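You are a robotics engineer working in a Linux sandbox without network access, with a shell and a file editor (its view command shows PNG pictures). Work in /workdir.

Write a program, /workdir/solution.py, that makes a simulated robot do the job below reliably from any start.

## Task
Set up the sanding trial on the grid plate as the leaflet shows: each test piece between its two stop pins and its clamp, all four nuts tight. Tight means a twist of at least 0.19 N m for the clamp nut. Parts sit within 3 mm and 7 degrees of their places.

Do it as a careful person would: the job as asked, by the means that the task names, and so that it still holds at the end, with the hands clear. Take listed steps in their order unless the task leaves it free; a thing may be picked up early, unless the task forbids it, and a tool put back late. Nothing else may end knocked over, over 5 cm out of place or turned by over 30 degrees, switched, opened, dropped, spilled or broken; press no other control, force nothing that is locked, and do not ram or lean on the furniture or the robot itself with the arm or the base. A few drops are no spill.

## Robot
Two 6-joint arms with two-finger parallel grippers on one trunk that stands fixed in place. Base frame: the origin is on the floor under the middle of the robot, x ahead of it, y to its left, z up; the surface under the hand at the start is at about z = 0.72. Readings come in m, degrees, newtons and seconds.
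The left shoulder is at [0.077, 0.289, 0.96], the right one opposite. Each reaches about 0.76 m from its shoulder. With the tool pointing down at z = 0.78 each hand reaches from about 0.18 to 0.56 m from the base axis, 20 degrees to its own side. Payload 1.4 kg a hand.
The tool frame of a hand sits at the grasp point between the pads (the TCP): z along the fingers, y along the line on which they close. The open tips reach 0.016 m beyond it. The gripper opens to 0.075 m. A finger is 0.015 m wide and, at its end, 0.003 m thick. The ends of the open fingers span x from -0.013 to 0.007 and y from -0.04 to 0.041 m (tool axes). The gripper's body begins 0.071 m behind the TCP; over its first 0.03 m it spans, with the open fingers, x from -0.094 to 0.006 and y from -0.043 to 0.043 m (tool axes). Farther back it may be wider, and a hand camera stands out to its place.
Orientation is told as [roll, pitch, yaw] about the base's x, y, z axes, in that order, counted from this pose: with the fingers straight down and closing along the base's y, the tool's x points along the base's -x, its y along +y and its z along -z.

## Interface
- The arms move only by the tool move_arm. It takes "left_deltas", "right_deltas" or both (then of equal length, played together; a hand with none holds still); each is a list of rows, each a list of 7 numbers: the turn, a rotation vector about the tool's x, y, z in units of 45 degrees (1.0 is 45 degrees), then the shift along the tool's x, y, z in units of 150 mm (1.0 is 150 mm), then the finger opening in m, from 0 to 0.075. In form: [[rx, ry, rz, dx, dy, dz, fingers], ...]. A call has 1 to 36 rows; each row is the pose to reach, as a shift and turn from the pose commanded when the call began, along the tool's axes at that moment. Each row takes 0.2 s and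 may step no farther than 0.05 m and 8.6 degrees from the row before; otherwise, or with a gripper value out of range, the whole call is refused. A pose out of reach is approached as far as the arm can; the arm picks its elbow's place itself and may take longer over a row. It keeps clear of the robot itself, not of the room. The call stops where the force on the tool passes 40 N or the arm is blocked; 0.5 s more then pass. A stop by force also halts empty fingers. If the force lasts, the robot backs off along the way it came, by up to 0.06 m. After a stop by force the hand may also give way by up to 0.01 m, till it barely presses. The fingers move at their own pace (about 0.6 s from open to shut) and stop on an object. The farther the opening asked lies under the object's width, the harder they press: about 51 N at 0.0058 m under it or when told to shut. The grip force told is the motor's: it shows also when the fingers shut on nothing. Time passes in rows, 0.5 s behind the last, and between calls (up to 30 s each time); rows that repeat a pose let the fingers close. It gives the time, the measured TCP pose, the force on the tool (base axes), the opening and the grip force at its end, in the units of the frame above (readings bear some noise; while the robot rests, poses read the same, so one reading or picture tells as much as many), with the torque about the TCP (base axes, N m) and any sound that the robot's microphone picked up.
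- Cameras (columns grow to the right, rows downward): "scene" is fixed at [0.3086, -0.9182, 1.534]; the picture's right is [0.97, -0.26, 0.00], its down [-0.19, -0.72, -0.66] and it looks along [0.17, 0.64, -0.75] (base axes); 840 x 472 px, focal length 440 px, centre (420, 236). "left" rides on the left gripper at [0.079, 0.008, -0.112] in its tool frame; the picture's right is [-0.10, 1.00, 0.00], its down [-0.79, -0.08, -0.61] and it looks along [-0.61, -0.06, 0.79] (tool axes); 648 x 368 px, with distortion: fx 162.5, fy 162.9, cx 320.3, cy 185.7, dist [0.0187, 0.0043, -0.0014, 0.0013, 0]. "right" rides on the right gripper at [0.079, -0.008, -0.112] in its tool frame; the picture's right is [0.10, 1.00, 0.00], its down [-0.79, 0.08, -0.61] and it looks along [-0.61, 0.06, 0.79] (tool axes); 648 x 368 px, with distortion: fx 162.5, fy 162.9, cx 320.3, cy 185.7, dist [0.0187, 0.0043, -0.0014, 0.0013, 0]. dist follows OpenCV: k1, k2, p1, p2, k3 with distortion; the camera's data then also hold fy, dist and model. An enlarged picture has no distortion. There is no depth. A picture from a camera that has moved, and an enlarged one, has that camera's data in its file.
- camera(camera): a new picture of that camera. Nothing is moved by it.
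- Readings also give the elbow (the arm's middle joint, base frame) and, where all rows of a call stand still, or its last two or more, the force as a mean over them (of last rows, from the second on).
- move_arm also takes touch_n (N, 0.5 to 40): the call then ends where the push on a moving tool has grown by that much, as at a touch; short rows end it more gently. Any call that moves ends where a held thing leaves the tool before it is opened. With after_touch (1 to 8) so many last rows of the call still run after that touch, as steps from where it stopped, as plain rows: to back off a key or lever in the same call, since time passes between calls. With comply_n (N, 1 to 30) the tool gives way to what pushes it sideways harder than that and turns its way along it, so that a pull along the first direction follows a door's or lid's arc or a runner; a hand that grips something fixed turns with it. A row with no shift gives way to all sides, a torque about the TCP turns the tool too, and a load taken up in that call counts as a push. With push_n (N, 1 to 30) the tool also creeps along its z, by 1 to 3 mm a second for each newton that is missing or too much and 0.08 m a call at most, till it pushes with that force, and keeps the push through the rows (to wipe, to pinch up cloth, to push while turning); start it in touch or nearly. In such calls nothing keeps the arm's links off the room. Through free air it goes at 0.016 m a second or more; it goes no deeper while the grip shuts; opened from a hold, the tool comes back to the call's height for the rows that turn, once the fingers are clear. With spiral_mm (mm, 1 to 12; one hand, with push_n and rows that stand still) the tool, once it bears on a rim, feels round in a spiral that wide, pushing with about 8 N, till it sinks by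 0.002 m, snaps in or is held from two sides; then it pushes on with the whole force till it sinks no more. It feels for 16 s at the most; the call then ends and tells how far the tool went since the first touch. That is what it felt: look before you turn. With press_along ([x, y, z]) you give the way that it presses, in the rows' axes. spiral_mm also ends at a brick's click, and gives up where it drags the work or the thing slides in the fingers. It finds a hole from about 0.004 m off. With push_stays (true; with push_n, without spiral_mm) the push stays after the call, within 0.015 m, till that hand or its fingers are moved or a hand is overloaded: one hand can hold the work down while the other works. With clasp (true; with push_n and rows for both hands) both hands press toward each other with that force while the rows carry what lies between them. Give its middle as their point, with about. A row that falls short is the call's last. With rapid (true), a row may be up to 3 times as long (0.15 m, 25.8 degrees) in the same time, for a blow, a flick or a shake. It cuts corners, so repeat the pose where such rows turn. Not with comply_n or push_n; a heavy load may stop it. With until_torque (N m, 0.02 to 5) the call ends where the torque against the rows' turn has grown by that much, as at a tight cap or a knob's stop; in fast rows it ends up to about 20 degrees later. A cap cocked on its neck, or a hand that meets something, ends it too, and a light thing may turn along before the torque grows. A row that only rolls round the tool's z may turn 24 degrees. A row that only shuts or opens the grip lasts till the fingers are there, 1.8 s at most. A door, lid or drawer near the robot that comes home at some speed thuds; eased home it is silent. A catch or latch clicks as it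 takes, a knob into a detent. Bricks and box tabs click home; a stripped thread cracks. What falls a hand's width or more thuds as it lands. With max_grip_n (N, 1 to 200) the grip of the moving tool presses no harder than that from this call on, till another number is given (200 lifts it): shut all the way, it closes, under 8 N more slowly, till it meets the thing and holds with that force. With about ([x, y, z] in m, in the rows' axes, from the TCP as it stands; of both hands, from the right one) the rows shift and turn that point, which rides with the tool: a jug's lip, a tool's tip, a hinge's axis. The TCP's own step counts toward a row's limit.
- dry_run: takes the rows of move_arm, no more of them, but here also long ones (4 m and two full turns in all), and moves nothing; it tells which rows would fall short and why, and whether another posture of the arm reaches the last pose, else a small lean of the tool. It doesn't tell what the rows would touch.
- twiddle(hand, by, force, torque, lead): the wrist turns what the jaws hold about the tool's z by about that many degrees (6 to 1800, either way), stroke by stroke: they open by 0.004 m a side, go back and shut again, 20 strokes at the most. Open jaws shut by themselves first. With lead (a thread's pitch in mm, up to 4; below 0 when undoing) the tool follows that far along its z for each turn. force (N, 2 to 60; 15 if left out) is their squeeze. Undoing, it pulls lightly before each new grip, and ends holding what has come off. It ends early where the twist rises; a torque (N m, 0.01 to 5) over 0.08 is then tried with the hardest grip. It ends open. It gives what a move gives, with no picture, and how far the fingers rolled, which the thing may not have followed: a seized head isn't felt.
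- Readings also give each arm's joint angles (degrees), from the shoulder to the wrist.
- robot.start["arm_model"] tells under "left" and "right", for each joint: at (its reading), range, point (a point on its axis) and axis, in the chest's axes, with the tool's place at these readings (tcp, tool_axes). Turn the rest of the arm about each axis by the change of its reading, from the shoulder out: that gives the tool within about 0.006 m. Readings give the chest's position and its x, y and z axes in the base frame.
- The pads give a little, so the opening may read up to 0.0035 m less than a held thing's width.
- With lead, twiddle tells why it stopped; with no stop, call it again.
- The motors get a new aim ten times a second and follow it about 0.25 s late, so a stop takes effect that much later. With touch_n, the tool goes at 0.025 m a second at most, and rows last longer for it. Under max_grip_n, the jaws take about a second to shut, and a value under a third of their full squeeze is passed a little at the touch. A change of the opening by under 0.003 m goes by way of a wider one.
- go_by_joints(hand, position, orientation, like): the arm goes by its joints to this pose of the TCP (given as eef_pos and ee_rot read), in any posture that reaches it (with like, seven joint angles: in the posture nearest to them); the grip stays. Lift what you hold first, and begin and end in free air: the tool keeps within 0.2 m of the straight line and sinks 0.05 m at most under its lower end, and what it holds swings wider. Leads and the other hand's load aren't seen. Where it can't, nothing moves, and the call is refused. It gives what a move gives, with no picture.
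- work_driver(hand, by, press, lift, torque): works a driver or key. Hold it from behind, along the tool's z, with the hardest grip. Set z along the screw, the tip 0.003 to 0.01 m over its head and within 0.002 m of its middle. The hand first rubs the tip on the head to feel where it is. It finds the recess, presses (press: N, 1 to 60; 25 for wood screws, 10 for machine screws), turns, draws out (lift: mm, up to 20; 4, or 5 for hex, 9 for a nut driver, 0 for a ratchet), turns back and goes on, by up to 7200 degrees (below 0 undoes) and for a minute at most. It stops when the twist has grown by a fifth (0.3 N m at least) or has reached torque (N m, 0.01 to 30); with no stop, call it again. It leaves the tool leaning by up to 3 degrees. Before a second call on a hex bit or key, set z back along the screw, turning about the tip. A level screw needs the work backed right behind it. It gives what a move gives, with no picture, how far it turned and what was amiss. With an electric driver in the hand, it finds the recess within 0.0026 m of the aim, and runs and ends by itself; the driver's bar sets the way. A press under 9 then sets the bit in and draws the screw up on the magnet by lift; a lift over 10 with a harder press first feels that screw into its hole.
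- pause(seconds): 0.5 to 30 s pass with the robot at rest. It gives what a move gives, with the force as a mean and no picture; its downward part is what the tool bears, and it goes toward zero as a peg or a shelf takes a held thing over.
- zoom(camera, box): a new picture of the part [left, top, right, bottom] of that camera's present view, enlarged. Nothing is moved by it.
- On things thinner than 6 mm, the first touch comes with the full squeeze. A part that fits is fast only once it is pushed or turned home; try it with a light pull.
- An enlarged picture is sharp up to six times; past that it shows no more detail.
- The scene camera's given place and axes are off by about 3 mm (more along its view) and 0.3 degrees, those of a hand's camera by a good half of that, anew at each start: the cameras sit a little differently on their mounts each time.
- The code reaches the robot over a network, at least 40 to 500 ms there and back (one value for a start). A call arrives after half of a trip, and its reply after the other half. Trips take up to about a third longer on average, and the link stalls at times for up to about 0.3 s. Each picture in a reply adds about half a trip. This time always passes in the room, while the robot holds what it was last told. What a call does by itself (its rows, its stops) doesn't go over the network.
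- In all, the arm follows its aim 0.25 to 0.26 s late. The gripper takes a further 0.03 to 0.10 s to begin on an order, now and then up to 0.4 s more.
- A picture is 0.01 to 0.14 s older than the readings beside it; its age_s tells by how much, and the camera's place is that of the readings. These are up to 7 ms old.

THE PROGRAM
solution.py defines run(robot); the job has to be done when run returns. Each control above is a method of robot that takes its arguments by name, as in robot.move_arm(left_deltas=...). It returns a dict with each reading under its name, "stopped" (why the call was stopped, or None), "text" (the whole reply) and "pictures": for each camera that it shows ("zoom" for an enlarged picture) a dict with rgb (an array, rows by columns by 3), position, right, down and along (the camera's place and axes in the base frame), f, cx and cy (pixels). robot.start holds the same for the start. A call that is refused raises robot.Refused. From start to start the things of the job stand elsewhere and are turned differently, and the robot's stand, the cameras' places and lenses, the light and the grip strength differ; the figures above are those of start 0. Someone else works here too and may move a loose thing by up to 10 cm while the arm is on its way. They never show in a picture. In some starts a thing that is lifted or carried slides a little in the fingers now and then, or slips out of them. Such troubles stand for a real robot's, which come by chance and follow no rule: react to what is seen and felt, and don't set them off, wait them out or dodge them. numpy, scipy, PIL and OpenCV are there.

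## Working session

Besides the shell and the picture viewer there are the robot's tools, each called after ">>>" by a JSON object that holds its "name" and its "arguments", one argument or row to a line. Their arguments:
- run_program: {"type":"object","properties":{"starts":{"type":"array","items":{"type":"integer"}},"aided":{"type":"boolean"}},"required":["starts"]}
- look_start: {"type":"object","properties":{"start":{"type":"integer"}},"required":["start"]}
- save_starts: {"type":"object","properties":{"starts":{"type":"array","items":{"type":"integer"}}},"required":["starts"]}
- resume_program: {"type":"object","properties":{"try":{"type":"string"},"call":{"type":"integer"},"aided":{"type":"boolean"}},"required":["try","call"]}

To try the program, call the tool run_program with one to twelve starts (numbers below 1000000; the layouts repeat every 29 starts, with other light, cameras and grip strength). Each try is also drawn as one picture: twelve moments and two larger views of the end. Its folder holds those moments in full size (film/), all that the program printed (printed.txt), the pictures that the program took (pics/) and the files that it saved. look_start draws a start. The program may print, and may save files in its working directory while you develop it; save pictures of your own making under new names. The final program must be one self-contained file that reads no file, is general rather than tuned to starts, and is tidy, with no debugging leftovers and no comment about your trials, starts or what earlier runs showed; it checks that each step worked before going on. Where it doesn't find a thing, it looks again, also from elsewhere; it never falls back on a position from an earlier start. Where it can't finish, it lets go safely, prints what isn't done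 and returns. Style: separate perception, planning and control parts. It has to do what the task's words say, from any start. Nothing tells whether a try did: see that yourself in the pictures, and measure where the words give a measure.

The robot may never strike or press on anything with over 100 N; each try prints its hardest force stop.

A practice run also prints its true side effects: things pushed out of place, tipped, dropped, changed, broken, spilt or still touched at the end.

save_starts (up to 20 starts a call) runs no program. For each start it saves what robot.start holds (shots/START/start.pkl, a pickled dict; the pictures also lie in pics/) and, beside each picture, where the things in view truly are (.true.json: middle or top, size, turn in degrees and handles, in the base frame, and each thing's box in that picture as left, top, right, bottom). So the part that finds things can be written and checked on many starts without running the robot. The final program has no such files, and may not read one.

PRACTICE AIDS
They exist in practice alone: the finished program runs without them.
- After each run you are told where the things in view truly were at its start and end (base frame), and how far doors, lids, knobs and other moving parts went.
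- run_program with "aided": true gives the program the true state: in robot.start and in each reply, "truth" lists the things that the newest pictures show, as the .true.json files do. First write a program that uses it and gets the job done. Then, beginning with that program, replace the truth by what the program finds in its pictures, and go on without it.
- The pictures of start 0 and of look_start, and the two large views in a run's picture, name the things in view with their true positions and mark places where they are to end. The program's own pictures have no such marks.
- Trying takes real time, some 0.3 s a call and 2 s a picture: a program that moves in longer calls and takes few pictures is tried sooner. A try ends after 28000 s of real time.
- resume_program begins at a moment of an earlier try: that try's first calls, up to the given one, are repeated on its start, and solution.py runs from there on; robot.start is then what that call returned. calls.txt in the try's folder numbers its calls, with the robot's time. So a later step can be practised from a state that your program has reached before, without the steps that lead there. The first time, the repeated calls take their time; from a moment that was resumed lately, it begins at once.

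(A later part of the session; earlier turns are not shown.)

```bash
cd /workdir; ls; ls src dev runs; cat build.sh; wc -l src/*.py dev/*.py
```

```text
build.sh
dev
pics
runs
shots
solution.py
src
start0
dev:
exp1.py
fits.pkl
k1.py
k2.py
k3.py
proto.py
recorder.py
util.py
v1.py
v2.py
v3.py
v4.py
v5.py

runs:
001_start0
003_start12
004_start12
005_start12
006_start0
006_start12
006_start4
007_start0
008_start12

src:
1_geometry.py
2_parts.py
3_perception.py
4_planning.py
5_control.py
#!/bin/bash
# build.sh [experiment]  -> development build with the recorder; build.sh final -> the clean program
cd /workdir
if [ "$1" = final ]; then cat src/[1-9]_*.py | grep -v '^ *dbg(' > solution.py
elif [ -n "$1" ]; then cat src/[1-9]_*.py dev/$1.py dev/recorder.py > solution.py
else cat src/[1-9]_*.py dev/recorder.py > solution.py; fi
python3 -m py_compile solution.py && rm -rf __pycache__
  103 src/1_geometry.py
   53 src/2_parts.py
  379 src/3_perception.py
  141 src/4_planning.py
  153 src/5_control.py
   48 dev/exp1.py
   35 dev/k1.py
   19 dev/k2.py
   48 dev/k3.py
  103 dev/proto.py
   34 dev/recorder.py
   20 dev/util.py
   27 dev/v1.py
    6 dev/v2.py
   18 dev/v3.py
   19 dev/v4.py
   22 dev/v5.py
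 1228 total
```

```bash
cd /workdir; cat src/1_geometry.py src/2_parts.py
```

```text
"""Sets up the sanding trial on the grid plate.

All places are kept in the plate's frame: the origin is the middle hole of row 1, x runs
from the studs to the holes, y to the left and z up from the plate's face. The joint
readings only tell roughly where a hand is, so each hand camera keeps measuring its own
pose against the plate, and every grasp and every fit is lined up by sight.
"""
from dataclasses import dataclass, field

import cv2
import numpy as np
from scipy.spatial.transform import Rotation

MM = 0.001
DEG = np.pi / 180


# ======================================================================================
# Geometry
# ======================================================================================

def rot(vector):
    return cv2.Rodrigues(np.asarray(vector, float))[0]


def rotvec(matrix):
    return Rotation.from_matrix(matrix[:3, :3]).as_rotvec()


def frame(position=(0, 0, 0), axes=np.eye(3)):
    pose = np.eye(4)
    pose[:3, :3], pose[:3, 3] = axes, position
    return pose


def level(x, y, z, yaw=0.0):
    return frame((x, y, z), rot((0, 0, yaw)))


def inv(pose):
    return frame(-pose[:3, :3].T @ pose[:3, 3], pose[:3, :3].T)


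def apply(pose, points):
    return np.asarray(points, float) @ pose[:3, :3].T + pose[:3, 3]


def shifted(pose, x=0.0, y=0.0, z=0.0):
    return frame((x, y, z)) @ pose


def nudge(twist, pivot):
    """The motion that turns by twist[3:] about the pivot and then shifts by twist[:3]."""
    turn = rot(twist[3:6])
    return frame(pivot + twist[:3] - turn @ pivot, turn)


def twist_between(start, end, pivot):
    motion = end @ inv(start)
    return np.r_[apply(motion, pivot) - pivot, rotvec(motion)]


def twist_map(pose, pivot):
    """Turns small motions along and about a pose's own axes into twists about the pivot."""
    axes = pose[:3, :3]
    lever = np.cross(axes.T, pivot - pose[:3, 3]).T
    return np.block([[axes, lever], [np.zeros((3, 3)), axes]])


def distance(a, b):
    return np.linalg.norm(a[:2, 3] - b[:2, 3])


def yaw_of(pose):
    return np.arctan2(-pose[0, 1], pose[1, 1])


def lean_of(pose):
    return np.arccos(np.clip(pose[2, 2], -1, 1))


def wrap(angle, period=2 * np.pi):
    return (angle + period / 2) % period - period / 2


def tool_axes(yaw, tilt):
    """Fingers down with the camera behind them, tilted tips forward and turned by yaw."""
    return rot((0, 0, yaw)) @ rot((0, -tilt, 0)) @ np.diag([-1.0, 1.0, -1.0])


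def prism(outline, bottom, top):
    return np.array([(x, y, z) for z in (bottom, top) for x, y in outline]) * MM


def box(length, width, bottom, top):
    return prism([(i * length / 2, j * width / 2) for i in (-1, 1) for j in (-1, 1)], bottom, top)


def cylinder(diameter, bottom, top):
    turns = np.arange(32) * np.pi / 16
    return prism(np.c_[np.cos(turns), np.sin(turns)] * diameter / 2, bottom, top)


# ======================================================================================
# The parts, and where the leaflet puts them
# ======================================================================================

@dataclass(frozen=True, eq=False)
class Kind:
    """A sort of part: convex solids in its own frame, and how to tell it in a picture."""
    name: str
    colour: str
    solids: tuple
    symmetry: float = 0.0      # smallest turn that leaves it looking the same; 0 if round
    mass: float = 0.03

    @property
    def corners(self):
        return np.concatenate(self.solids)

    @property
    def size(self):
        return np.ptp(self.corners, axis=0)


@dataclass(eq=False)
class Thing:
    kind: Kind
    pose: np.ndarray
    score: float = 1.0


def test_piece(name, colour, length, mass):
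    return Kind(name + " test piece", colour, (box(length, 50, 0, 28),), np.pi, mass)


BEECH = test_piece("beech", "wood", 132, 0.13)
PRIMED = test_piece("primed", "grey", 100, 0.15)
BRASS = test_piece("brass", "yellow", 36, 0.4)
LACQUERED = test_piece("lacquered", "red", 68, 0.1)
PIN = Kind("stop pin", "black", (cylinder(13, 0, 18), cylinder(8, -10, 0)))
CLAMP = Kind("clamp", "blue", (prism([(-13, -12), (26, -18), (35, -18), (35, 18), (26, 18), (-13, 12)], 0, 10),),
             2 * np.pi)
NUT = Kind("nut", "black", (cylinder(25, 0, 14),))
RACK = Kind("pin rack", "wood", (box(80, 160, 0, 19),), np.pi)
RACK_SEATS = [level(x * MM, y * MM, RACK.size[2]) for x in (-20, 20) for y in (60, 20, -20, -60)]

TABLE_HEIGHT = 0.72
TABLE = -15 * MM
PITCH = 32 * MM
PLATE_NEAR, PLATE_FAR, PLATE_SIDE = -110.2 * MM, 118.2 * MM, 184.4 * MM
HOLES = np.array([(row * PITCH, column * PITCH, -0.6 * MM) for row in range(4) for column in range(-5, 6)])
LETTERS = np.array([(-96, 115, 0), (-96, 19, 0), (-96, -77, 0), (-96, -173, 0)]) * MM
STUD_X, STUD_HEIGHT = -79 * MM, 19 * MM
```

```bash
cd /workdir; cat src/3_perception.py
```

```text
# ======================================================================================
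# Perception
# ======================================================================================

# Weights on the logarithms of red, green and blue that make a colour stand out.
CONTRAST = {
    "black": (-0.33, -0.34, -0.33), "blue": (-1, 0, 1), "red": (1, -1, 0), "yellow": (0.5, 0.5, -1),
    "wood": (1, 0, -1), "grey": (1, -2, 1), "steel": (1.5, -1, 0.5),
}


def finger_solids(opening):
    """Both fingers, each as two convex solids in the tool's frame."""
    solids = []
    for side in (-1, 1):
        cuts = [np.array([(x, side * (opening / 2 / MM + y), z) for x in (6, front) for y in (0, thick)]) * MM
                for z, front, thick in ((15.5, -6, 2.3), (-13, -28, 7.3), (-55, -60, 21))]
        solids += [np.r_[cuts[0], cuts[1]], np.r_[cuts[1], cuts[2]]]
    return solids


def colour_cast(rgb):
    """The gains that undo a camera's tint, taken from the green of the table."""
    pixels = cv2.GaussianBlur(rgb, (0, 0), 1.5).reshape(-1, 3).astype(np.float32) + 1
    green = pixels[(2 * pixels[:, 1] > 1.12 * (pixels[:, 0] + pixels[:, 2])) & (pixels[:, 1] > pixels[:, 0])
                   & (pixels[:, 1] > 50)]
    if len(green) < 1000:
        return np.ones(3, np.float32)
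    return (np.array([0.79, 1.0, 0.87]) / np.median(green / green[:, 1:2], axis=0)).astype(np.float32)


class View:
    """One picture, with the pose of its camera and the part of it that the gripper hides."""

    def __init__(self, picture, gains):
        self.log = np.log(picture["rgb"].astype(np.float32) * gains + 6)
        self.focal = np.array([picture["f"], picture.get("fy", picture["f"])])
        self.centre = np.array([picture["cx"], picture["cy"]])
        self.lens = picture.get("dist")
        left, _, right = np.linalg.svd(np.stack([picture[k] for k in ("right", "down", "along")], 1))
        self.pose = frame(picture["position"], left @ right)
        self.hidden = np.zeros(self.log.shape[:2], np.uint8)
        self._colours = None

    def pixels(self, points):
        seen = apply(inv(self.pose), points)
        depth = np.maximum(seen[..., 2], 1e-3)
        x, y = seen[..., 0] / depth, seen[..., 1] / depth
        if self.lens is not None:
            k1, k2, p1, p2, k3 = self.lens
            r2 = np.minimum(x * x + y * y, 12)
            gain = 1 + r2 * (k1 + r2 * (k2 + r2 * k3))
            x, y = (x * gain + 2 * p1 * x * y + p2 * (r2 + 2 * x * x),
                    y * gain + 2 * p2 * x * y + p1 * (r2 + 2 * y * y))
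        return np.stack([x, y], -1) * self.focal + self.centre - 0.5

    def on_level(self, pixel, height):
        """Where the ray through a pixel meets a level, or None."""
        flat = (np.asarray(pixel, float) + 0.5 - self.centre) / self.focal
        if self.lens is not None:
            flat = cv2.undistortPoints(flat.reshape(1, 1, 2), np.eye(3), np.asarray(self.lens, float)).ravel()
        ray = self.pose[:3, :3] @ np.r_[flat, 1]
        if ray[2] > -0.15 * np.linalg.norm(ray):
            return None
        return self.pose[:3, 3] + ray * (height - self.pose[2, 3]) / ray[2]

    def scale(self, point):
        """Pixels to a metre at a point."""
        return self.focal[0] / max(apply(inv(self.pose), point)[2], 0.02)

    def covers(self, pixels):
        return ((pixels >= 0) & (pixels <= np.array(self.hidden.shape[::-1]) - 1)).all(-1)

    def sample(self, pixels, colour):
        """A colour's contrast at a grid of pixels; NaN where the picture shows nothing."""
        grid = np.clip(pixels, -1e4, 1e4).astype(np.float32)
        values = cv2.remap(self.log, grid, None, cv2.INTER_LINEAR) @ np.array(CONTRAST[colour], np.float32)
        hidden = cv2.remap(self.hidden, grid, None, cv2.INTER_NEAREST)
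        return np.where(self.covers(pixels) & (hidden == 0), values, np.nan)

    def silhouette(self, solids, origin=(0, 0), shape=None):
        mask = np.zeros(self.hidden.shape if shape is None else shape, np.uint8)
        for solid in solids:
            corners = np.clip(self.pixels(solid) - origin, -5000, 5000)
            cv2.fillConvexPoly(mask, cv2.convexHull(np.round(corners * 16).astype(np.int32)), 1, shift=4)
        return mask

    def hide(self, solids, margin=1.0 * MM):
        width = 2 * int(np.ceil(margin * self.focal[0] / 0.14)) + 1
        self.hidden |= cv2.dilate(self.silhouette(solids), np.ones((width, width), np.uint8))

    def colours(self):
        """A mask of each colour that the job's things have, and of the table's green."""
        if self._colours is None:
            log = cv2.GaussianBlur(self.log, (0, 0), 0.7)
            red, blue, light = log[..., 0] - log[..., 1], log[..., 2] - log[..., 1], log.mean(-1)
            green = (red + blue < -0.19) & (red < -0.07)
            usual = np.median(light[(self.hidden == 0) & (light > np.percentile(light, 30))])
            vivid = {"blue": blue - red > 0.38, "red": (red > 0.55) & (blue > -0.4),
                     "yellow": (blue < -0.75) & (red < 0.55), "wood": (red > 0.1) & (blue < -0.22) & (blue > -0.75)}
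            plain = ~np.any(list(vivid.values()), axis=0)
            black = (light < usual - 0.72) | (~green & plain & (light < usual - 0.5))
            self._colours = dict(vivid, green=green, black=black & ~vivid["blue"] & ~vivid["red"],
                                 grey=plain & ~green)
        return self._colours


@dataclass
class Marks:
    """Model points, and how far each was seen from its place along a direction in the picture."""
    points: np.ndarray
    pixels: np.ndarray
    normals: np.ndarray
    noise: np.ndarray
    is_edge: np.ndarray
    sought: int = 0

    @staticmethod
    def join(parts):
        names = ("points", "pixels", "normals", "noise", "is_edge")
        return Marks(*(np.concatenate([getattr(p, n) for p in parts]) for n in names), sum(p.sought for p in parts))


def edge_marks(view, points, normals, colour, reach):
    """Looks along each outward normal for the place where the colour's contrast falls off."""
    if not len(points):
        return Marks(np.zeros((0, 3)), np.zeros((0, 2)), np.zeros((0, 2)), np.zeros(0), np.zeros(0))
    reach = int(np.ceil(reach))
    start = view.pixels(points)
    steps = np.arange(-reach - 2, reach + 3)
    line = start[:, None] + steps[:, None] * normals[:, None]
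    along = normals[:, None, ::-1] * (1, -1)
    profile = np.mean([view.sample(line + side * along, colour) for side in (-1, 0, 1)], axis=0)
    drop = (profile[:, :-4] + 2 * profile[:, 1:-3] - 2 * profile[:, 3:-1] - profile[:, 4:]) / 3
    visible = np.isfinite(drop[:, reach - 1:reach + 2]).all(1)
    liking = np.nan_to_num(drop, nan=-9) * (1 - 0.4 * (steps[2:-2] / reach) ** 2)
    best = np.clip(liking.argmax(1), 1, 2 * reach - 1)
    before, peak, after = (drop[np.arange(len(points)), best + k] for k in (-1, 0, 1))
    good = visible & (peak > 0.1) & (peak >= before) & (peak >= after)
    offset = best - reach + 0.5 * (before - after) / (before - 2 * peak + after - 1e-9)
    count = good.sum()
    noise = (0.45 + 0.06 * reach) * np.sqrt(max(1, count / 80))
    return Marks(points[good], (start + offset[:, None] * normals)[good], normals[good],
                 np.full(count, noise), np.ones(count), visible.sum())


def outline_marks(view, solids, colour, reach):
    """Edge marks along the joint silhouette of convex solids."""
    hulls = []
    for solid in solids:
        pixels = view.pixels(solid)
        hulls.append(cv2.convexHull(pixels.astype(np.float32), returnPoints=False).ravel())
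    points, normals = [np.zeros((0, 3))], [np.zeros((0, 2))]
    for solid, hull in zip(solids, hulls):
        corners = np.r_[solid[hull], solid[hull[:1]]]
        lengths = np.linalg.norm(np.diff(view.pixels(corners), axis=0), axis=1) + 1e-9
        ends = np.cumsum(lengths)
        places = np.linspace(0, ends[-1], int(np.clip(ends[-1] / 3, 16, 160)), endpoint=False)
        side = np.searchsorted(ends, places, side="right")
        run = corners[side + 1] - corners[side]
        found = corners[side + 1] - run * ((ends[side] - places) / lengths[side])[:, None]
        pixels = view.pixels(found)
        tangent = view.pixels(found + 0.01 * run) - pixels
        outward = tangent[:, ::-1] * (1, -1) / (np.linalg.norm(tangent, axis=1)[:, None] + 1e-12)
        free = np.ones(len(found), bool)
        for other, other_hull in zip(solids, hulls):
            if other is not solid:
                contour = view.pixels(other[other_hull]).astype(np.float32)
                free &= [cv2.pointPolygonTest(contour, tuple(p), False) < 0 for p in pixels + 2 * outward]
        points.append(found[free])
        normals.append(outward[free])
    return edge_marks(view, np.concatenate(points), np.concatenate(normals), colour, reach)


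def spot_marks(view, points, seen, blur):
    """Marks for points that were found again in both directions."""
    points, seen = np.reshape(points, (-1, 3)), np.reshape(seen, (-1, 3))
    noise = np.array([np.hypot(0.25, blur * view.scale(p)) for p in points])
    return Marks(np.tile(points, (2, 1)), np.tile(view.pixels(seen), (2, 1)), np.repeat(np.eye(2), len(points), 0),
                 np.tile(noise, 2), np.zeros(2 * len(points)))


def flat_patch(view, pose, centre, half, step):
    """The brightness of a square of the plate's face, as if seen from straight above."""
    line = np.arange(-half, half + 1) * step
    grid = np.stack([*np.meshgrid(line, line, indexing="ij"), np.zeros((len(line),) * 2)], -1)
    return np.exp(-view.sample(view.pixels(apply(pose, centre + grid)), "black")), grid


def hole_marks(view, pose, reach):
    step, half = 0.5 * MM, 14
    slack = int(np.ceil(reach / step))
    line = np.arange(-half, half + 1) * step
    template = np.clip((np.hypot(*np.meshgrid(line, line)) - 3.7 * MM) / MM, 0, 1).astype(np.float32)
    holes, seen = [], []
    for hole in HOLES[view.covers(view.pixels(apply(pose, HOLES)))]:
        patch, _ = flat_patch(view, pose, hole, half + slack, step)
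        if np.isnan(patch[slack:-slack, slack:-slack]).any():
            continue
        face = np.nanmedian(patch)
        match = cv2.matchTemplate(np.fmin(patch, face).astype(np.float32), template, cv2.TM_CCOEFF_NORMED)
        i, j = np.unravel_index(match.argmax(), match.shape)
        if match[i, j] > 0.62 and 0 < i < 2 * slack and 0 < j < 2 * slack:
            peak = [0.5 * (a - c) / (a - 2 * b + c - 1e-9) for a, b, c in (match[i - 1:i + 2, j], match[i, j - 1:j + 2])]
            holes.append(hole)
            seen.append(hole + np.array([i + peak[0] - slack, j + peak[1] - slack, 0]) * step)
    return spot_marks(view, apply(pose, np.reshape(holes, (-1, 3))), apply(pose, np.reshape(seen, (-1, 3))),
                      0.15 * MM + 0.03 * reach)


def letter_marks(view, pose):
    letters, seen = [], []
    for letter in LETTERS:
        patch, grid = flat_patch(view, pose, letter, 24, 0.4 * MM)
        if np.isfinite(patch).all():
            ink = np.clip((0.8 - patch / np.median(patch)) / 0.3, 0, 1)
            if 80 < ink.sum() < 700 and ink.sum() - ink[2:-2, 2:-2].sum() < 2:
                letters.append(letter)
                seen.append(letter + np.average(grid.reshape(-1, 3), axis=0, weights=ink.ravel()))
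    return spot_marks(view, apply(pose, np.reshape(letters, (-1, 3))), apply(pose, np.reshape(seen, (-1, 3))),
                      0.2 * MM)


def rim_marks(view, pose, reach):
    """Edge marks along the four edges of the plate's face."""
    corners = apply(pose, [(PLATE_NEAR, -PLATE_SIDE, 0), (PLATE_FAR, -PLATE_SIDE, 0),
                           (PLATE_FAR, PLATE_SIDE, 0), (PLATE_NEAR, PLATE_SIDE, 0)])
    runs = np.repeat(np.roll(corners, -1, 0) - corners, 40, 0)
    points = np.repeat(corners, 40, 0) + runs * np.tile(np.linspace(0.03, 0.97, 40), 4)[:, None]
    tangent = view.pixels(points + 0.002 * runs) - view.pixels(points)
    normals = tangent[:, ::-1] * (-1, 1) / (np.linalg.norm(tangent, axis=1)[:, None] + 1e-12)
    marks = edge_marks(view, points, normals, "steel", max(2, reach * view.scale(pose[:3, 3])))
    marks.noise *= 2
    return marks


@dataclass
class Fit:
    """How a model has to be moved, about a pivot, to match a picture."""
    twist: np.ndarray
    spread: np.ndarray
    edges: float        # share of the visible outline that matches
    spots: int          # holes and letters that match


def fit_model(view, measure, reaches, prior, pivot):
    """Moves a model until the marks from measure(motion, reach) agree with it, within a prior spread."""
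    weight = np.zeros((7, 7))
    weight[:6, :6], weight[6, 6] = np.linalg.inv(prior), 1 / 0.4 ** 2
    state = np.zeros(7)             # the twist, and how much wider than life the edges look
    for reach in reaches:
        motion = nudge(state, pivot)
        marks = measure(motion, reach)
        points = apply(inv(motion), marks.points)

        def misses(x):
            gaps = ((view.pixels(apply(nudge(x, pivot), points)) - marks.pixels) * marks.normals).sum(1)
            return gaps + x[6] * marks.is_edge

        for tolerance in (8, 4, 2, 1.5, 1.5):
            miss = misses(state)
            slopes = np.stack([(misses(state + 1e-5 * e) - miss) / 1e-5 for e in np.eye(7)], 1)
            trust = 1 / (marks.noise ** 2 + (miss / tolerance) ** 2) / (1 + (miss / (3 * tolerance * marks.noise)) ** 2)
            information = slopes.T @ (slopes * trust[:, None]) + weight
            state = state - np.linalg.solve(information, slopes.T @ (trust * miss) + weight @ state)
    close = np.abs(misses(state)) < np.maximum(1.5, 2 * marks.noise * (1 - marks.is_edge))
    return Fit(state[:6], np.linalg.inv(information)[:6, :6],
               (close * marks.is_edge).sum() / max(marks.sought, 12), int((close * (1 - marks.is_edge)).sum()) // 2)


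def fit_plate(view, prior, pivot):
    doubt = np.sqrt(np.trace((twist_map(frame(pivot), np.zeros(3)) @ prior @ twist_map(frame(pivot), np.zeros(3)).T)[:2, :2]))

    def measure(pose, reach):
        marks = [rim_marks(view, pose, reach)]
        if reach < 13 * MM:
            marks.append(hole_marks(view, pose, reach))
        if reach < 3 * MM:
            marks.append(letter_marks(view, pose))
        return Marks.join(marks)

    reaches = [r * MM for r in (30, 16) if doubt > r * MM / 3] + [np.clip(4 * doubt, 6 * MM, 12 * MM), 2.5 * MM]
    return fit_model(view, measure, reaches, prior, pivot)


def fit_solids(view, groups, reach, prior, pivot):
    """Fits groups of (solids, colour) that move as one, starting from up to reach off."""
    def measure(motion, pixels):
        return Marks.join([outline_marks(view, [apply(motion, s) for s in solids], colour, pixels)
                           for solids, colour in groups])

    first = max(4.0, reach * view.scale(groups[0][0][0].mean(0)))
    return fit_model(view, measure, np.geomspace(first, 3, 4), prior, pivot)


def find_plate(view):
    """The plate's rough pose in the frame of the view's camera pose: a grey rectangle on green."""
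    step = 4 * MM
    xs, ys = np.arange(0.1, 0.8, step), np.arange(-0.8, 0.5, step)
    height = TABLE_HEIGHT - TABLE
    pixels = view.pixels(np.stack([*np.meshgrid(xs, ys, indexing="ij"), np.full((len(xs), len(ys)), height)], -1))
    colours = view.colours()
    votes = ((colours["grey"] & ~colours["black"]) * 1.0 - colours["green"]) * (view.hidden == 0)
    votes = cv2.remap(votes.astype(np.float32), np.clip(pixels, -1e4, 1e4).astype(np.float32), None, cv2.INTER_LINEAR)
    x, y = np.meshgrid(*[np.arange(-62, 63) * step] * 2, indexing="ij")
    best, pose = 0.0, None
    for yaw in np.arange(-44, 45, 2) * DEG:
        u, v = x * np.cos(yaw) + y * np.sin(yaw), y * np.cos(yaw) - x * np.sin(yaw)
        outside = np.maximum(np.maximum(PLATE_NEAR - u, u - PLATE_FAR), np.abs(v) - PLATE_SIDE)
        shape = (outside < 0) / (outside < 0).sum() - ((outside > 0) & (outside < 0.02)) / ((outside > 0) & (outside < 0.02)).sum()
        match = cv2.filter2D(votes, -1, shape.astype(np.float32), borderType=cv2.BORDER_CONSTANT)
        i, j = np.unravel_index(match.argmax(), match.shape)
        if match[i, j] > best:
            best, pose = match[i, j], level(xs[i], ys[j], height, yaw)
    return pose if best > 0.9 else None


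def surface_at(point):
    on_plate = PLATE_NEAR < point[0] < PLATE_FAR and abs(point[1]) < PLATE_SIDE
    return 0.0 if on_plate else TABLE


def find_things(view, kind, rest=np.eye(4), symmetry=None):
    """Everything in a picture that has the colour and the silhouette of a kind of part resting so."""
    colours = view.colours()
    mask = colours[kind.colour] & (view.hidden == 0)
    if kind is RACK:
        mask = (mask | colours["black"]) & (view.hidden == 0)
    mask = mask.astype(np.uint8)
    votes = ((2.0 * mask - 1) * (view.hidden == 0)).astype(np.float32)
    solids = [apply(rest, solid) for solid in kind.solids]
    middle = np.concatenate(solids).mean(0)
    symmetry = kind.symmetry if symmetry is None else symmetry
    count, labels, stats, centres = cv2.connectedComponentsWithStats(mask)
    found = []
    for blob in range(1, count):
        spot = view.on_level(centres[blob], middle[2] + TABLE) if stats[blob, 4] >= 12 else None
        if spot is None or np.linalg.norm(spot[:2]) > 0.8:
            continue
        spot = view.on_level(centres[blob], middle[2] + surface_at(spot))
        here = []
        for yaw in np.arange(0, max(symmetry, 1e-3), 7.5 * DEG):
            pose = level(*spot, yaw) @ frame(-middle)
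            placed = [apply(pose, solid) for solid in solids]
            pixels = view.pixels(np.concatenate(placed))
            area = cv2.contourArea(cv2.convexHull(pixels.astype(np.float32)))
            if not 0.4 < stats[blob, 4] / max(area, 1) < 4.5 or area > 60000:
                continue
            border = int(max(2, 0.1 * np.sqrt(area)))
            origin = np.floor(pixels.min(0)) - border
            shape = (np.ceil(pixels.max(0)) + border - origin + 1).astype(int)
            inner = view.silhouette(placed, origin, shape[::-1])
            ring = cv2.dilate(inner, np.ones((2 * border + 1,) * 2, np.uint8)) - inner
            template = (0.6 * inner / inner.sum() - 0.4 * ring / ring.sum()).astype(np.float32)
            play = (np.maximum(stats[blob, 2:4] - shape, 0) // 2 + 3 * border).astype(int)
            window = cv2.warpAffine(votes, np.c_[np.eye(2), play - origin], tuple(shape + 2 * play), flags=cv2.INTER_NEAREST)
            match = cv2.matchTemplate(window, template, cv2.TM_CCORR)
            for i, j in np.argwhere((match > 0.55) & (match == cv2.dilate(match, np.ones((9, 9))))):
                moved = view.on_level(centres[blob] + (j, i) - play, spot[2])
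                if moved is not None:
                    here.append(Thing(kind, shifted(pose, *(moved - spot)) @ rest, float(match[i, j])))
        found += here
    return distinct(found)


def distinct(things):
    """The best of the things that stand in the same place."""
    kept = []
    for thing in sorted(things, key=lambda t: -t.score):
        if all(np.linalg.norm(middle_of(thing) - middle_of(other)) > 0.8 * thing.kind.size[:2].min() for other in kept):
            kept.append(thing)
    return kept


def middle_of(thing):
    corners = apply(thing.pose, thing.kind.corners)
    return (corners.min(0) + corners.max(0)) / 2
```

```bash
cd /workdir; cat src/4_planning.py src/5_control.py
```

```text
# ======================================================================================
# Planning
# ======================================================================================

JOINTS = [0, 1, 3, 4, 5, 6]


class Chain:
    """An arm's kinematics as its joints read, in the base frame."""

    def __init__(self, model, chest):
        self.chest = chest
        self.at = np.array(model["at"])[JOINTS] * DEG
        self.limits = np.array(model["range"])[JOINTS] * DEG
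        self.limits[2, 0] = max(self.limits[2, 0], 15 * DEG)
        self.points = np.array(model["point"])[JOINTS]
        self.axes = np.array(model["axis"])[JOINTS]
        self.axes /= np.linalg.norm(self.axes, axis=1)[:, None]
        self.tool = frame(model["tcp"], Rotation.from_matrix(np.array(model["tool_axes"]).T).as_matrix())
        self.shoulder = apply(chest, self.points[0])

    def forward(self, angles):
        """The tool's pose, and a point on each joint's axis with its direction."""
        pose, points, axes = self.chest, [], []
        for point, axis, angle in zip(self.points, self.axes, angles - self.at):
            points.append(apply(pose, point))
            axes.append(pose[:3, :3] @ axis)
            turn = rot(axis * angle)
            pose = pose @ frame(point - turn @ point, turn)
        return pose @ self.tool, np.array(points), np.array(axes)

    def solve(self, goal):
        """The joint angles for a tool pose, elbow up, or None if it is out of reach."""
        def bearing(point):
            return np.arctan2(point[1] - self.shoulder[1], point[0] - self.shoulder[0])

        angles = np.array([0, 30, 90, 45, 90, 0]) * DEG
        pose, _, axes = self.forward(angles)
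        turn = wrap(bearing(apply(goal, (0, 0, -0.167))) - bearing(apply(pose, (0, 0, -0.167))))
        angles[0] = turn * np.sign(axes[0, 2])
        angles[5] = wrap(yaw_of(goal) - yaw_of(pose) - turn) * np.sign(axes[5, 2])
        for _ in range(25):
            pose, points, axes = self.forward(angles)
            error = twist_between(pose, goal, pose[:3, 3])
            if np.abs(error).max() < 2e-5:
                return angles if self.margin(angles) > 0 else None
            slopes = np.c_[np.cross(axes, pose[:3, 3] - points), axes].T
            step = np.linalg.solve(slopes.T @ slopes + 1e-5 * np.eye(6), slopes.T @ error)
            angles = angles + step * min(1, 0.4 / np.abs(step).max())
            angles[2] = max(angles[2], 5 * DEG)
        return None

    def margin(self, angles):
        return min((angles - self.limits[:, 0]).min(), (self.limits[:, 1] - angles).min())


class Calibration:
    """A Kalman filter for where a hand truly is, in the plate's frame, when its joints read so.

    The state holds the plate's pose in the base frame and, for each joint, a zero error,
    its sag under the arm's weight, its play and what is left over at the present posture.
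    """
    PLATE, ZERO, SAG, PLAY, REST = slice(0, 4), slice(4, 10), slice(10, 16), slice(16, 22), slice(22, 28)
    REST_SPREAD = np.array([0.07, 0.06, 0.08, 0.2, 0.15, 0.1]) * DEG

    def __init__(self, chain, plate, angles):
        self.chain, self.angles, self.sides, self.load = chain, angles, np.zeros(6), 0.0
        self.state = np.zeros(28)
        self.state[self.PLATE] = *plate[:3, 3], yaw_of(plate)
        self.state[self.SAG] = np.array([0, 0.05, 0.05, 0.3, 0.3, 0]) * DEG
        self.state[self.PLAY] = np.array([-0.14, 0, 0, 0, 0, 0]) * DEG
        self.spread = np.diag(np.r_[
            0.03, 0.03, 0.003, 5 * DEG, np.array([1, 1, 1.5, 3, 3, 3]) * DEG,
            np.array([0.01, 0.1, 0.2, 0.5, 0.8, 0.01]) * DEG, np.array([0.05, 0.01, 0.01, 0.2, 0.1, 0.05]) * DEG,
            self.REST_SPREAD] ** 2)

    @property
    def plate(self):
        return level(*self.state[self.PLATE])

    def _sides_at(self, angles):
        return np.clip(self.sides + (angles - self.angles) / (0.15 * DEG), -1, 1)

    def _kept_at(self, angles):
        return np.exp(-np.abs(angles - self.angles) / (8 * DEG) - np.abs(angles - self.angles).max() / (20 * DEG) - 0.02)

    def _model(self, angles):
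        """The motion from the read pose to the true one, and its slopes at the tool."""
        pose, points, axes = self.chain.forward(angles)
        masses = np.array([1.4, 1.0, 0.45, 0.4, 0.7, self.load])
        centres = np.r_[(points[1:3] + points[2:4]) / 2, points[4:6], apply(pose, [(-0.03, 0, -0.1), (0, 0, 0.01)])]
        torques = np.array([(np.cross(centres[max(j - 1, 0):] - points[j], (0, 0, -9.81)) @ axes[j]) @ masses[max(j - 1, 0):]
                            for j in range(6)])
        sides = self._sides_at(angles)
        sides[1:5] = np.tanh(torques[1:5] / 0.15)
        gains = np.c_[np.eye(6), np.diag(torques), np.diag(sides), np.diag(self._kept_at(angles) if angles is not self.angles else np.ones(6))]
        motion = inv(self.plate)
        for j, error in enumerate(gains @ self.state[4:]):
            points[j], axis = apply(motion, points[j]), motion[:3, :3] @ axes[j]
            motion, axes[j] = nudge(np.r_[0, 0, 0, axis * error], points[j]) @ motion, axis
        tool = apply(motion, pose[:3, 3])
        by_plate = np.c_[np.r_[-self.plate[:3, :3].T, np.zeros((3, 3))], np.r_[tool[1], -tool[0], 0, 0, 0, -1]]
        return motion, np.c_[by_plate, np.c_[np.cross(axes, tool - points), axes].T @ gains]

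    def follow(self, angles):
        """Takes note that the joints have moved."""
        keep = np.r_[np.ones(22), self._kept_at(angles)]
        self.sides, self.angles = self._sides_at(angles), angles
        self.state *= keep
        self.spread = self.spread * np.outer(keep, keep)
        self.spread[self.REST, self.REST] += np.diag(self.REST_SPREAD ** 2 * (1 - keep[self.REST] ** 2))

    def true_pose(self, read):
        return self._model(self.angles)[0] @ read

    def doubt(self):
        """The spread of the true pose, as a twist about the tool."""
        slopes = self._model(self.angles)[1]
        return slopes @ self.spread @ slopes.T

    def reading_for(self, goal):
        """The pose to be read, and its joint angles, when the tool is truly at goal; None if out of reach."""
        angles = self.angles
        for _ in range(3):
            read = inv(self._model(angles)[0]) @ goal
            angles = self.chain.solve(read)
            if angles is None:
                return None
        return read, angles

    def learn(self, read, seen, spread):
        """Takes in that the tool is at seen, within spread, with the present estimate already counted in."""
        slopes, before = self._model(self.angles)[1], self.doubt()
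        gain = self.spread @ slopes.T @ np.linalg.inv(before)
        for _ in range(3):
            pose = self.true_pose(read)
            self.state += gain @ twist_between(pose, seen, pose[:3, 3])
        self.spread = self.spread - gain @ (before - spread) @ gain.T
        self.spread = (self.spread + self.spread.T) / 2


# ======================================================================================
# Control
# ======================================================================================

OPEN = 0.075


class Trouble(Exception):
    """A step did not work out."""


class Arm:
    """One arm with its gripper and camera. Poses are true poses in the plate's frame."""

    def __init__(self, robot, side):
        start = robot.start
        self.robot, self.side = robot, side
        self.chain = Chain(start["arm_model"][side], frame(start["chest position"], np.array(start["chest axes"]).T))
        self.grip = OPEN
        self.calibration = None
        self._note(start)
        self.calibration = Calibration(self.chain, np.eye(4), self.angles)
        picture = start["pictures"][side]
        self.gains = colour_cast(picture["rgb"])
        self.wide = View(picture, self.gains)
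        self.mount = inv(self.read) @ self.wide.pose

    # ---- readings

    def _note(self, reply):
        side = self.side
        turn = Rotation.from_euler("xyz", reply[side + "_ee_rot"], degrees=True).as_matrix()
        self.read = frame(reply[side + "_eef_pos"], turn @ tool_axes(0, 0))
        self.opening = reply[side + "_opening"]
        self.force = np.array(reply[side + "_force"])
        self.angles = self.chain.solve(self.read)
        if self.angles is None:
            self.angles = np.array(reply[side + "_joint angles"])[JOINTS] * DEG
        if self.calibration:
            self.calibration.follow(self.angles)
        return reply

    @property
    def pose(self):
        return self.calibration.true_pose(self.read)

    # ---- moving

    def _play(self, poses, **options):
        """Runs through read poses, one a row, and tells whether the arm came through."""
        reply = None
        while poses:
            batch, poses = poses[:36], poses[36:]
            base = inv(self.read) if reply is None else base
            rows = [[*(rotvec(base @ pose) / (45 * DEG)), *((base @ pose)[:3, 3] / 0.15), self.grip] for pose in batch]
            reply = self._note(self.robot.move_arm(**{self.side + "_deltas": np.array(rows).tolist()}, **options))
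            if reply["stopped"] or any("out of reach" in key for key in reply):
                break
            base = inv(batch[-1])
        return reply

    def _line(self, start, end, step):
        twist = twist_between(start, end, start[:3, 3])
        count = int(np.ceil(max(np.linalg.norm(twist[:3]) / step, np.linalg.norm(twist[3:]) / (7 * DEG), 1e-6)))
        return [nudge(twist * (k + 1) / count, start[:3, 3]) @ start for k in range(count)]

    def _swing(self, start, angles, end, end_angles):
        """Read poses along a joint motion, with the height kept to a straight ramp."""
        shares = np.linspace(0, 1, 121)
        poses = [self.chain.forward(angles + share * (end_angles - angles))[0] for share in shares]
        first, last = twist_between(poses[0], start, start[:3, 3]), twist_between(poses[-1], end, end[:3, 3])
        path = [start]
        for k, (share, pose) in enumerate(zip(shares, poses)):
            poses[k] = pose = nudge(first + share * (last - first), pose[:3, 3]) @ pose
            pose[2, 3] = start[2, 3] + share * (end[2, 3] - start[2, 3])
            gap = twist_between(path[-1], pose, path[-1][:3, 3])
            pace = 0.5 if len(path) == 1 or share > 0.93 else 1.0
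            if k and (np.linalg.norm(gap[:3]) > 0.04 * pace or np.linalg.norm(gap[3:]) > 7.5 * DEG * pace):
                path.append(poses[k - 1])
        return path[1:] + self._line(path[-1], end, 0.04)

    def aim(self, goal):
        found = self.calibration.reading_for(goal)
        if found is None:
            raise Trouble(f"the {self.side} hand cannot reach {np.round(goal[:3, 3], 3)}")
        return found

    def move(self, *goals, grip=None, step=0.02, **options):
        """Goes through the goals: straight to near ones, by the joints to far ones."""
        self.grip = self.grip if grip is None else grip
        poses, last, angles = [], self.read, self.angles
        for goal in goals:
            read, next_angles = self.aim(goal)
            far = distance(last, read) > 0.06 or np.abs(next_angles - angles)[[0, 5]].max() > 25 * DEG
            poses += self._swing(last, angles, read, next_angles) if far else self._line(last, read, step)
            last, angles = read, next_angles
        return self._play(poses + ([] if options else [last]), **options)

    def settle(self, goal, within=0.6 * MM, tries=3):
        """Repeats a short move until the readings put the tool at the goal."""
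        for _ in range(tries):
            miss = twist_between(self.pose, goal, goal[:3, 3])
            if np.linalg.norm(miss[:3]) < within and np.linalg.norm(miss[3:]) < 0.6 * DEG:
                return
            self.move(goal)

    def set_grip(self, opening, **options):
        self.grip = opening
        return self._play([self.read] * 2, **options)

    # ---- looking

    def look(self, at=None, zoom=1.0):
        """A picture from the hand camera, enlarged about a point if asked."""
        self.wide.pose = self.pose @ self.mount
        if zoom > 1:
            size = np.array(self.wide.hidden.shape[::-1])
            half = size / zoom / 2
            middle = np.clip(self.wide.pixels(at), half, size - half)
            corners = np.round(np.r_[middle - half, middle + half]).astype(int).tolist()
            picture = self.robot.zoom(camera=self.side, box=corners)["pictures"]["zoom"]
        else:
            picture = self.robot.camera(camera=self.side)["pictures"][self.side]
        view = View(picture, self.gains)
        view.pose = self.pose @ self.mount
        body = box(100, 130, -100, -58) + (-0.044, 0, 0)
        view.hide([apply(self.pose, solid) for solid in finger_solids(self.opening) + [body]])
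        return view

    def fix_mount(self, view):
        """Finds how the camera sits on the hand from the outline of the fingers."""
        hidden, view.hidden = view.hidden, np.zeros_like(view.hidden)
        tool = self.pose
        fingers = [apply(tool, solid) for solid in finger_solids(self.opening)]
        view.hide([apply(tool, box(120, 160, -100, -45) + (-0.05, 0, 0))])
        prior = np.diag([3 * MM] * 3 + [0.2 * DEG] * 3) ** 2
        fit = fit_solids(view, [(fingers, "black")], 5 * MM, prior, view.pose[:3, 3])
        view.hidden = hidden
        if fit.edges > 0.5:
            self.mount = inv(tool) @ inv(nudge(fit.twist, view.pose[:3, 3])) @ view.pose
        return fit

    def fix_on_plate(self, view):
        """Corrects the hand's pose by what the picture shows of the plate."""
        pivot = self.pose[:3, 3]
        fit = fit_plate(view, self.calibration.doubt(), pivot)
        if fit.spots < 5:
            return None
        self.calibration.learn(self.read, inv(nudge(fit.twist, pivot)) @ self.pose, fit.spread)
        view.pose = self.pose @ self.mount
        return fit
```

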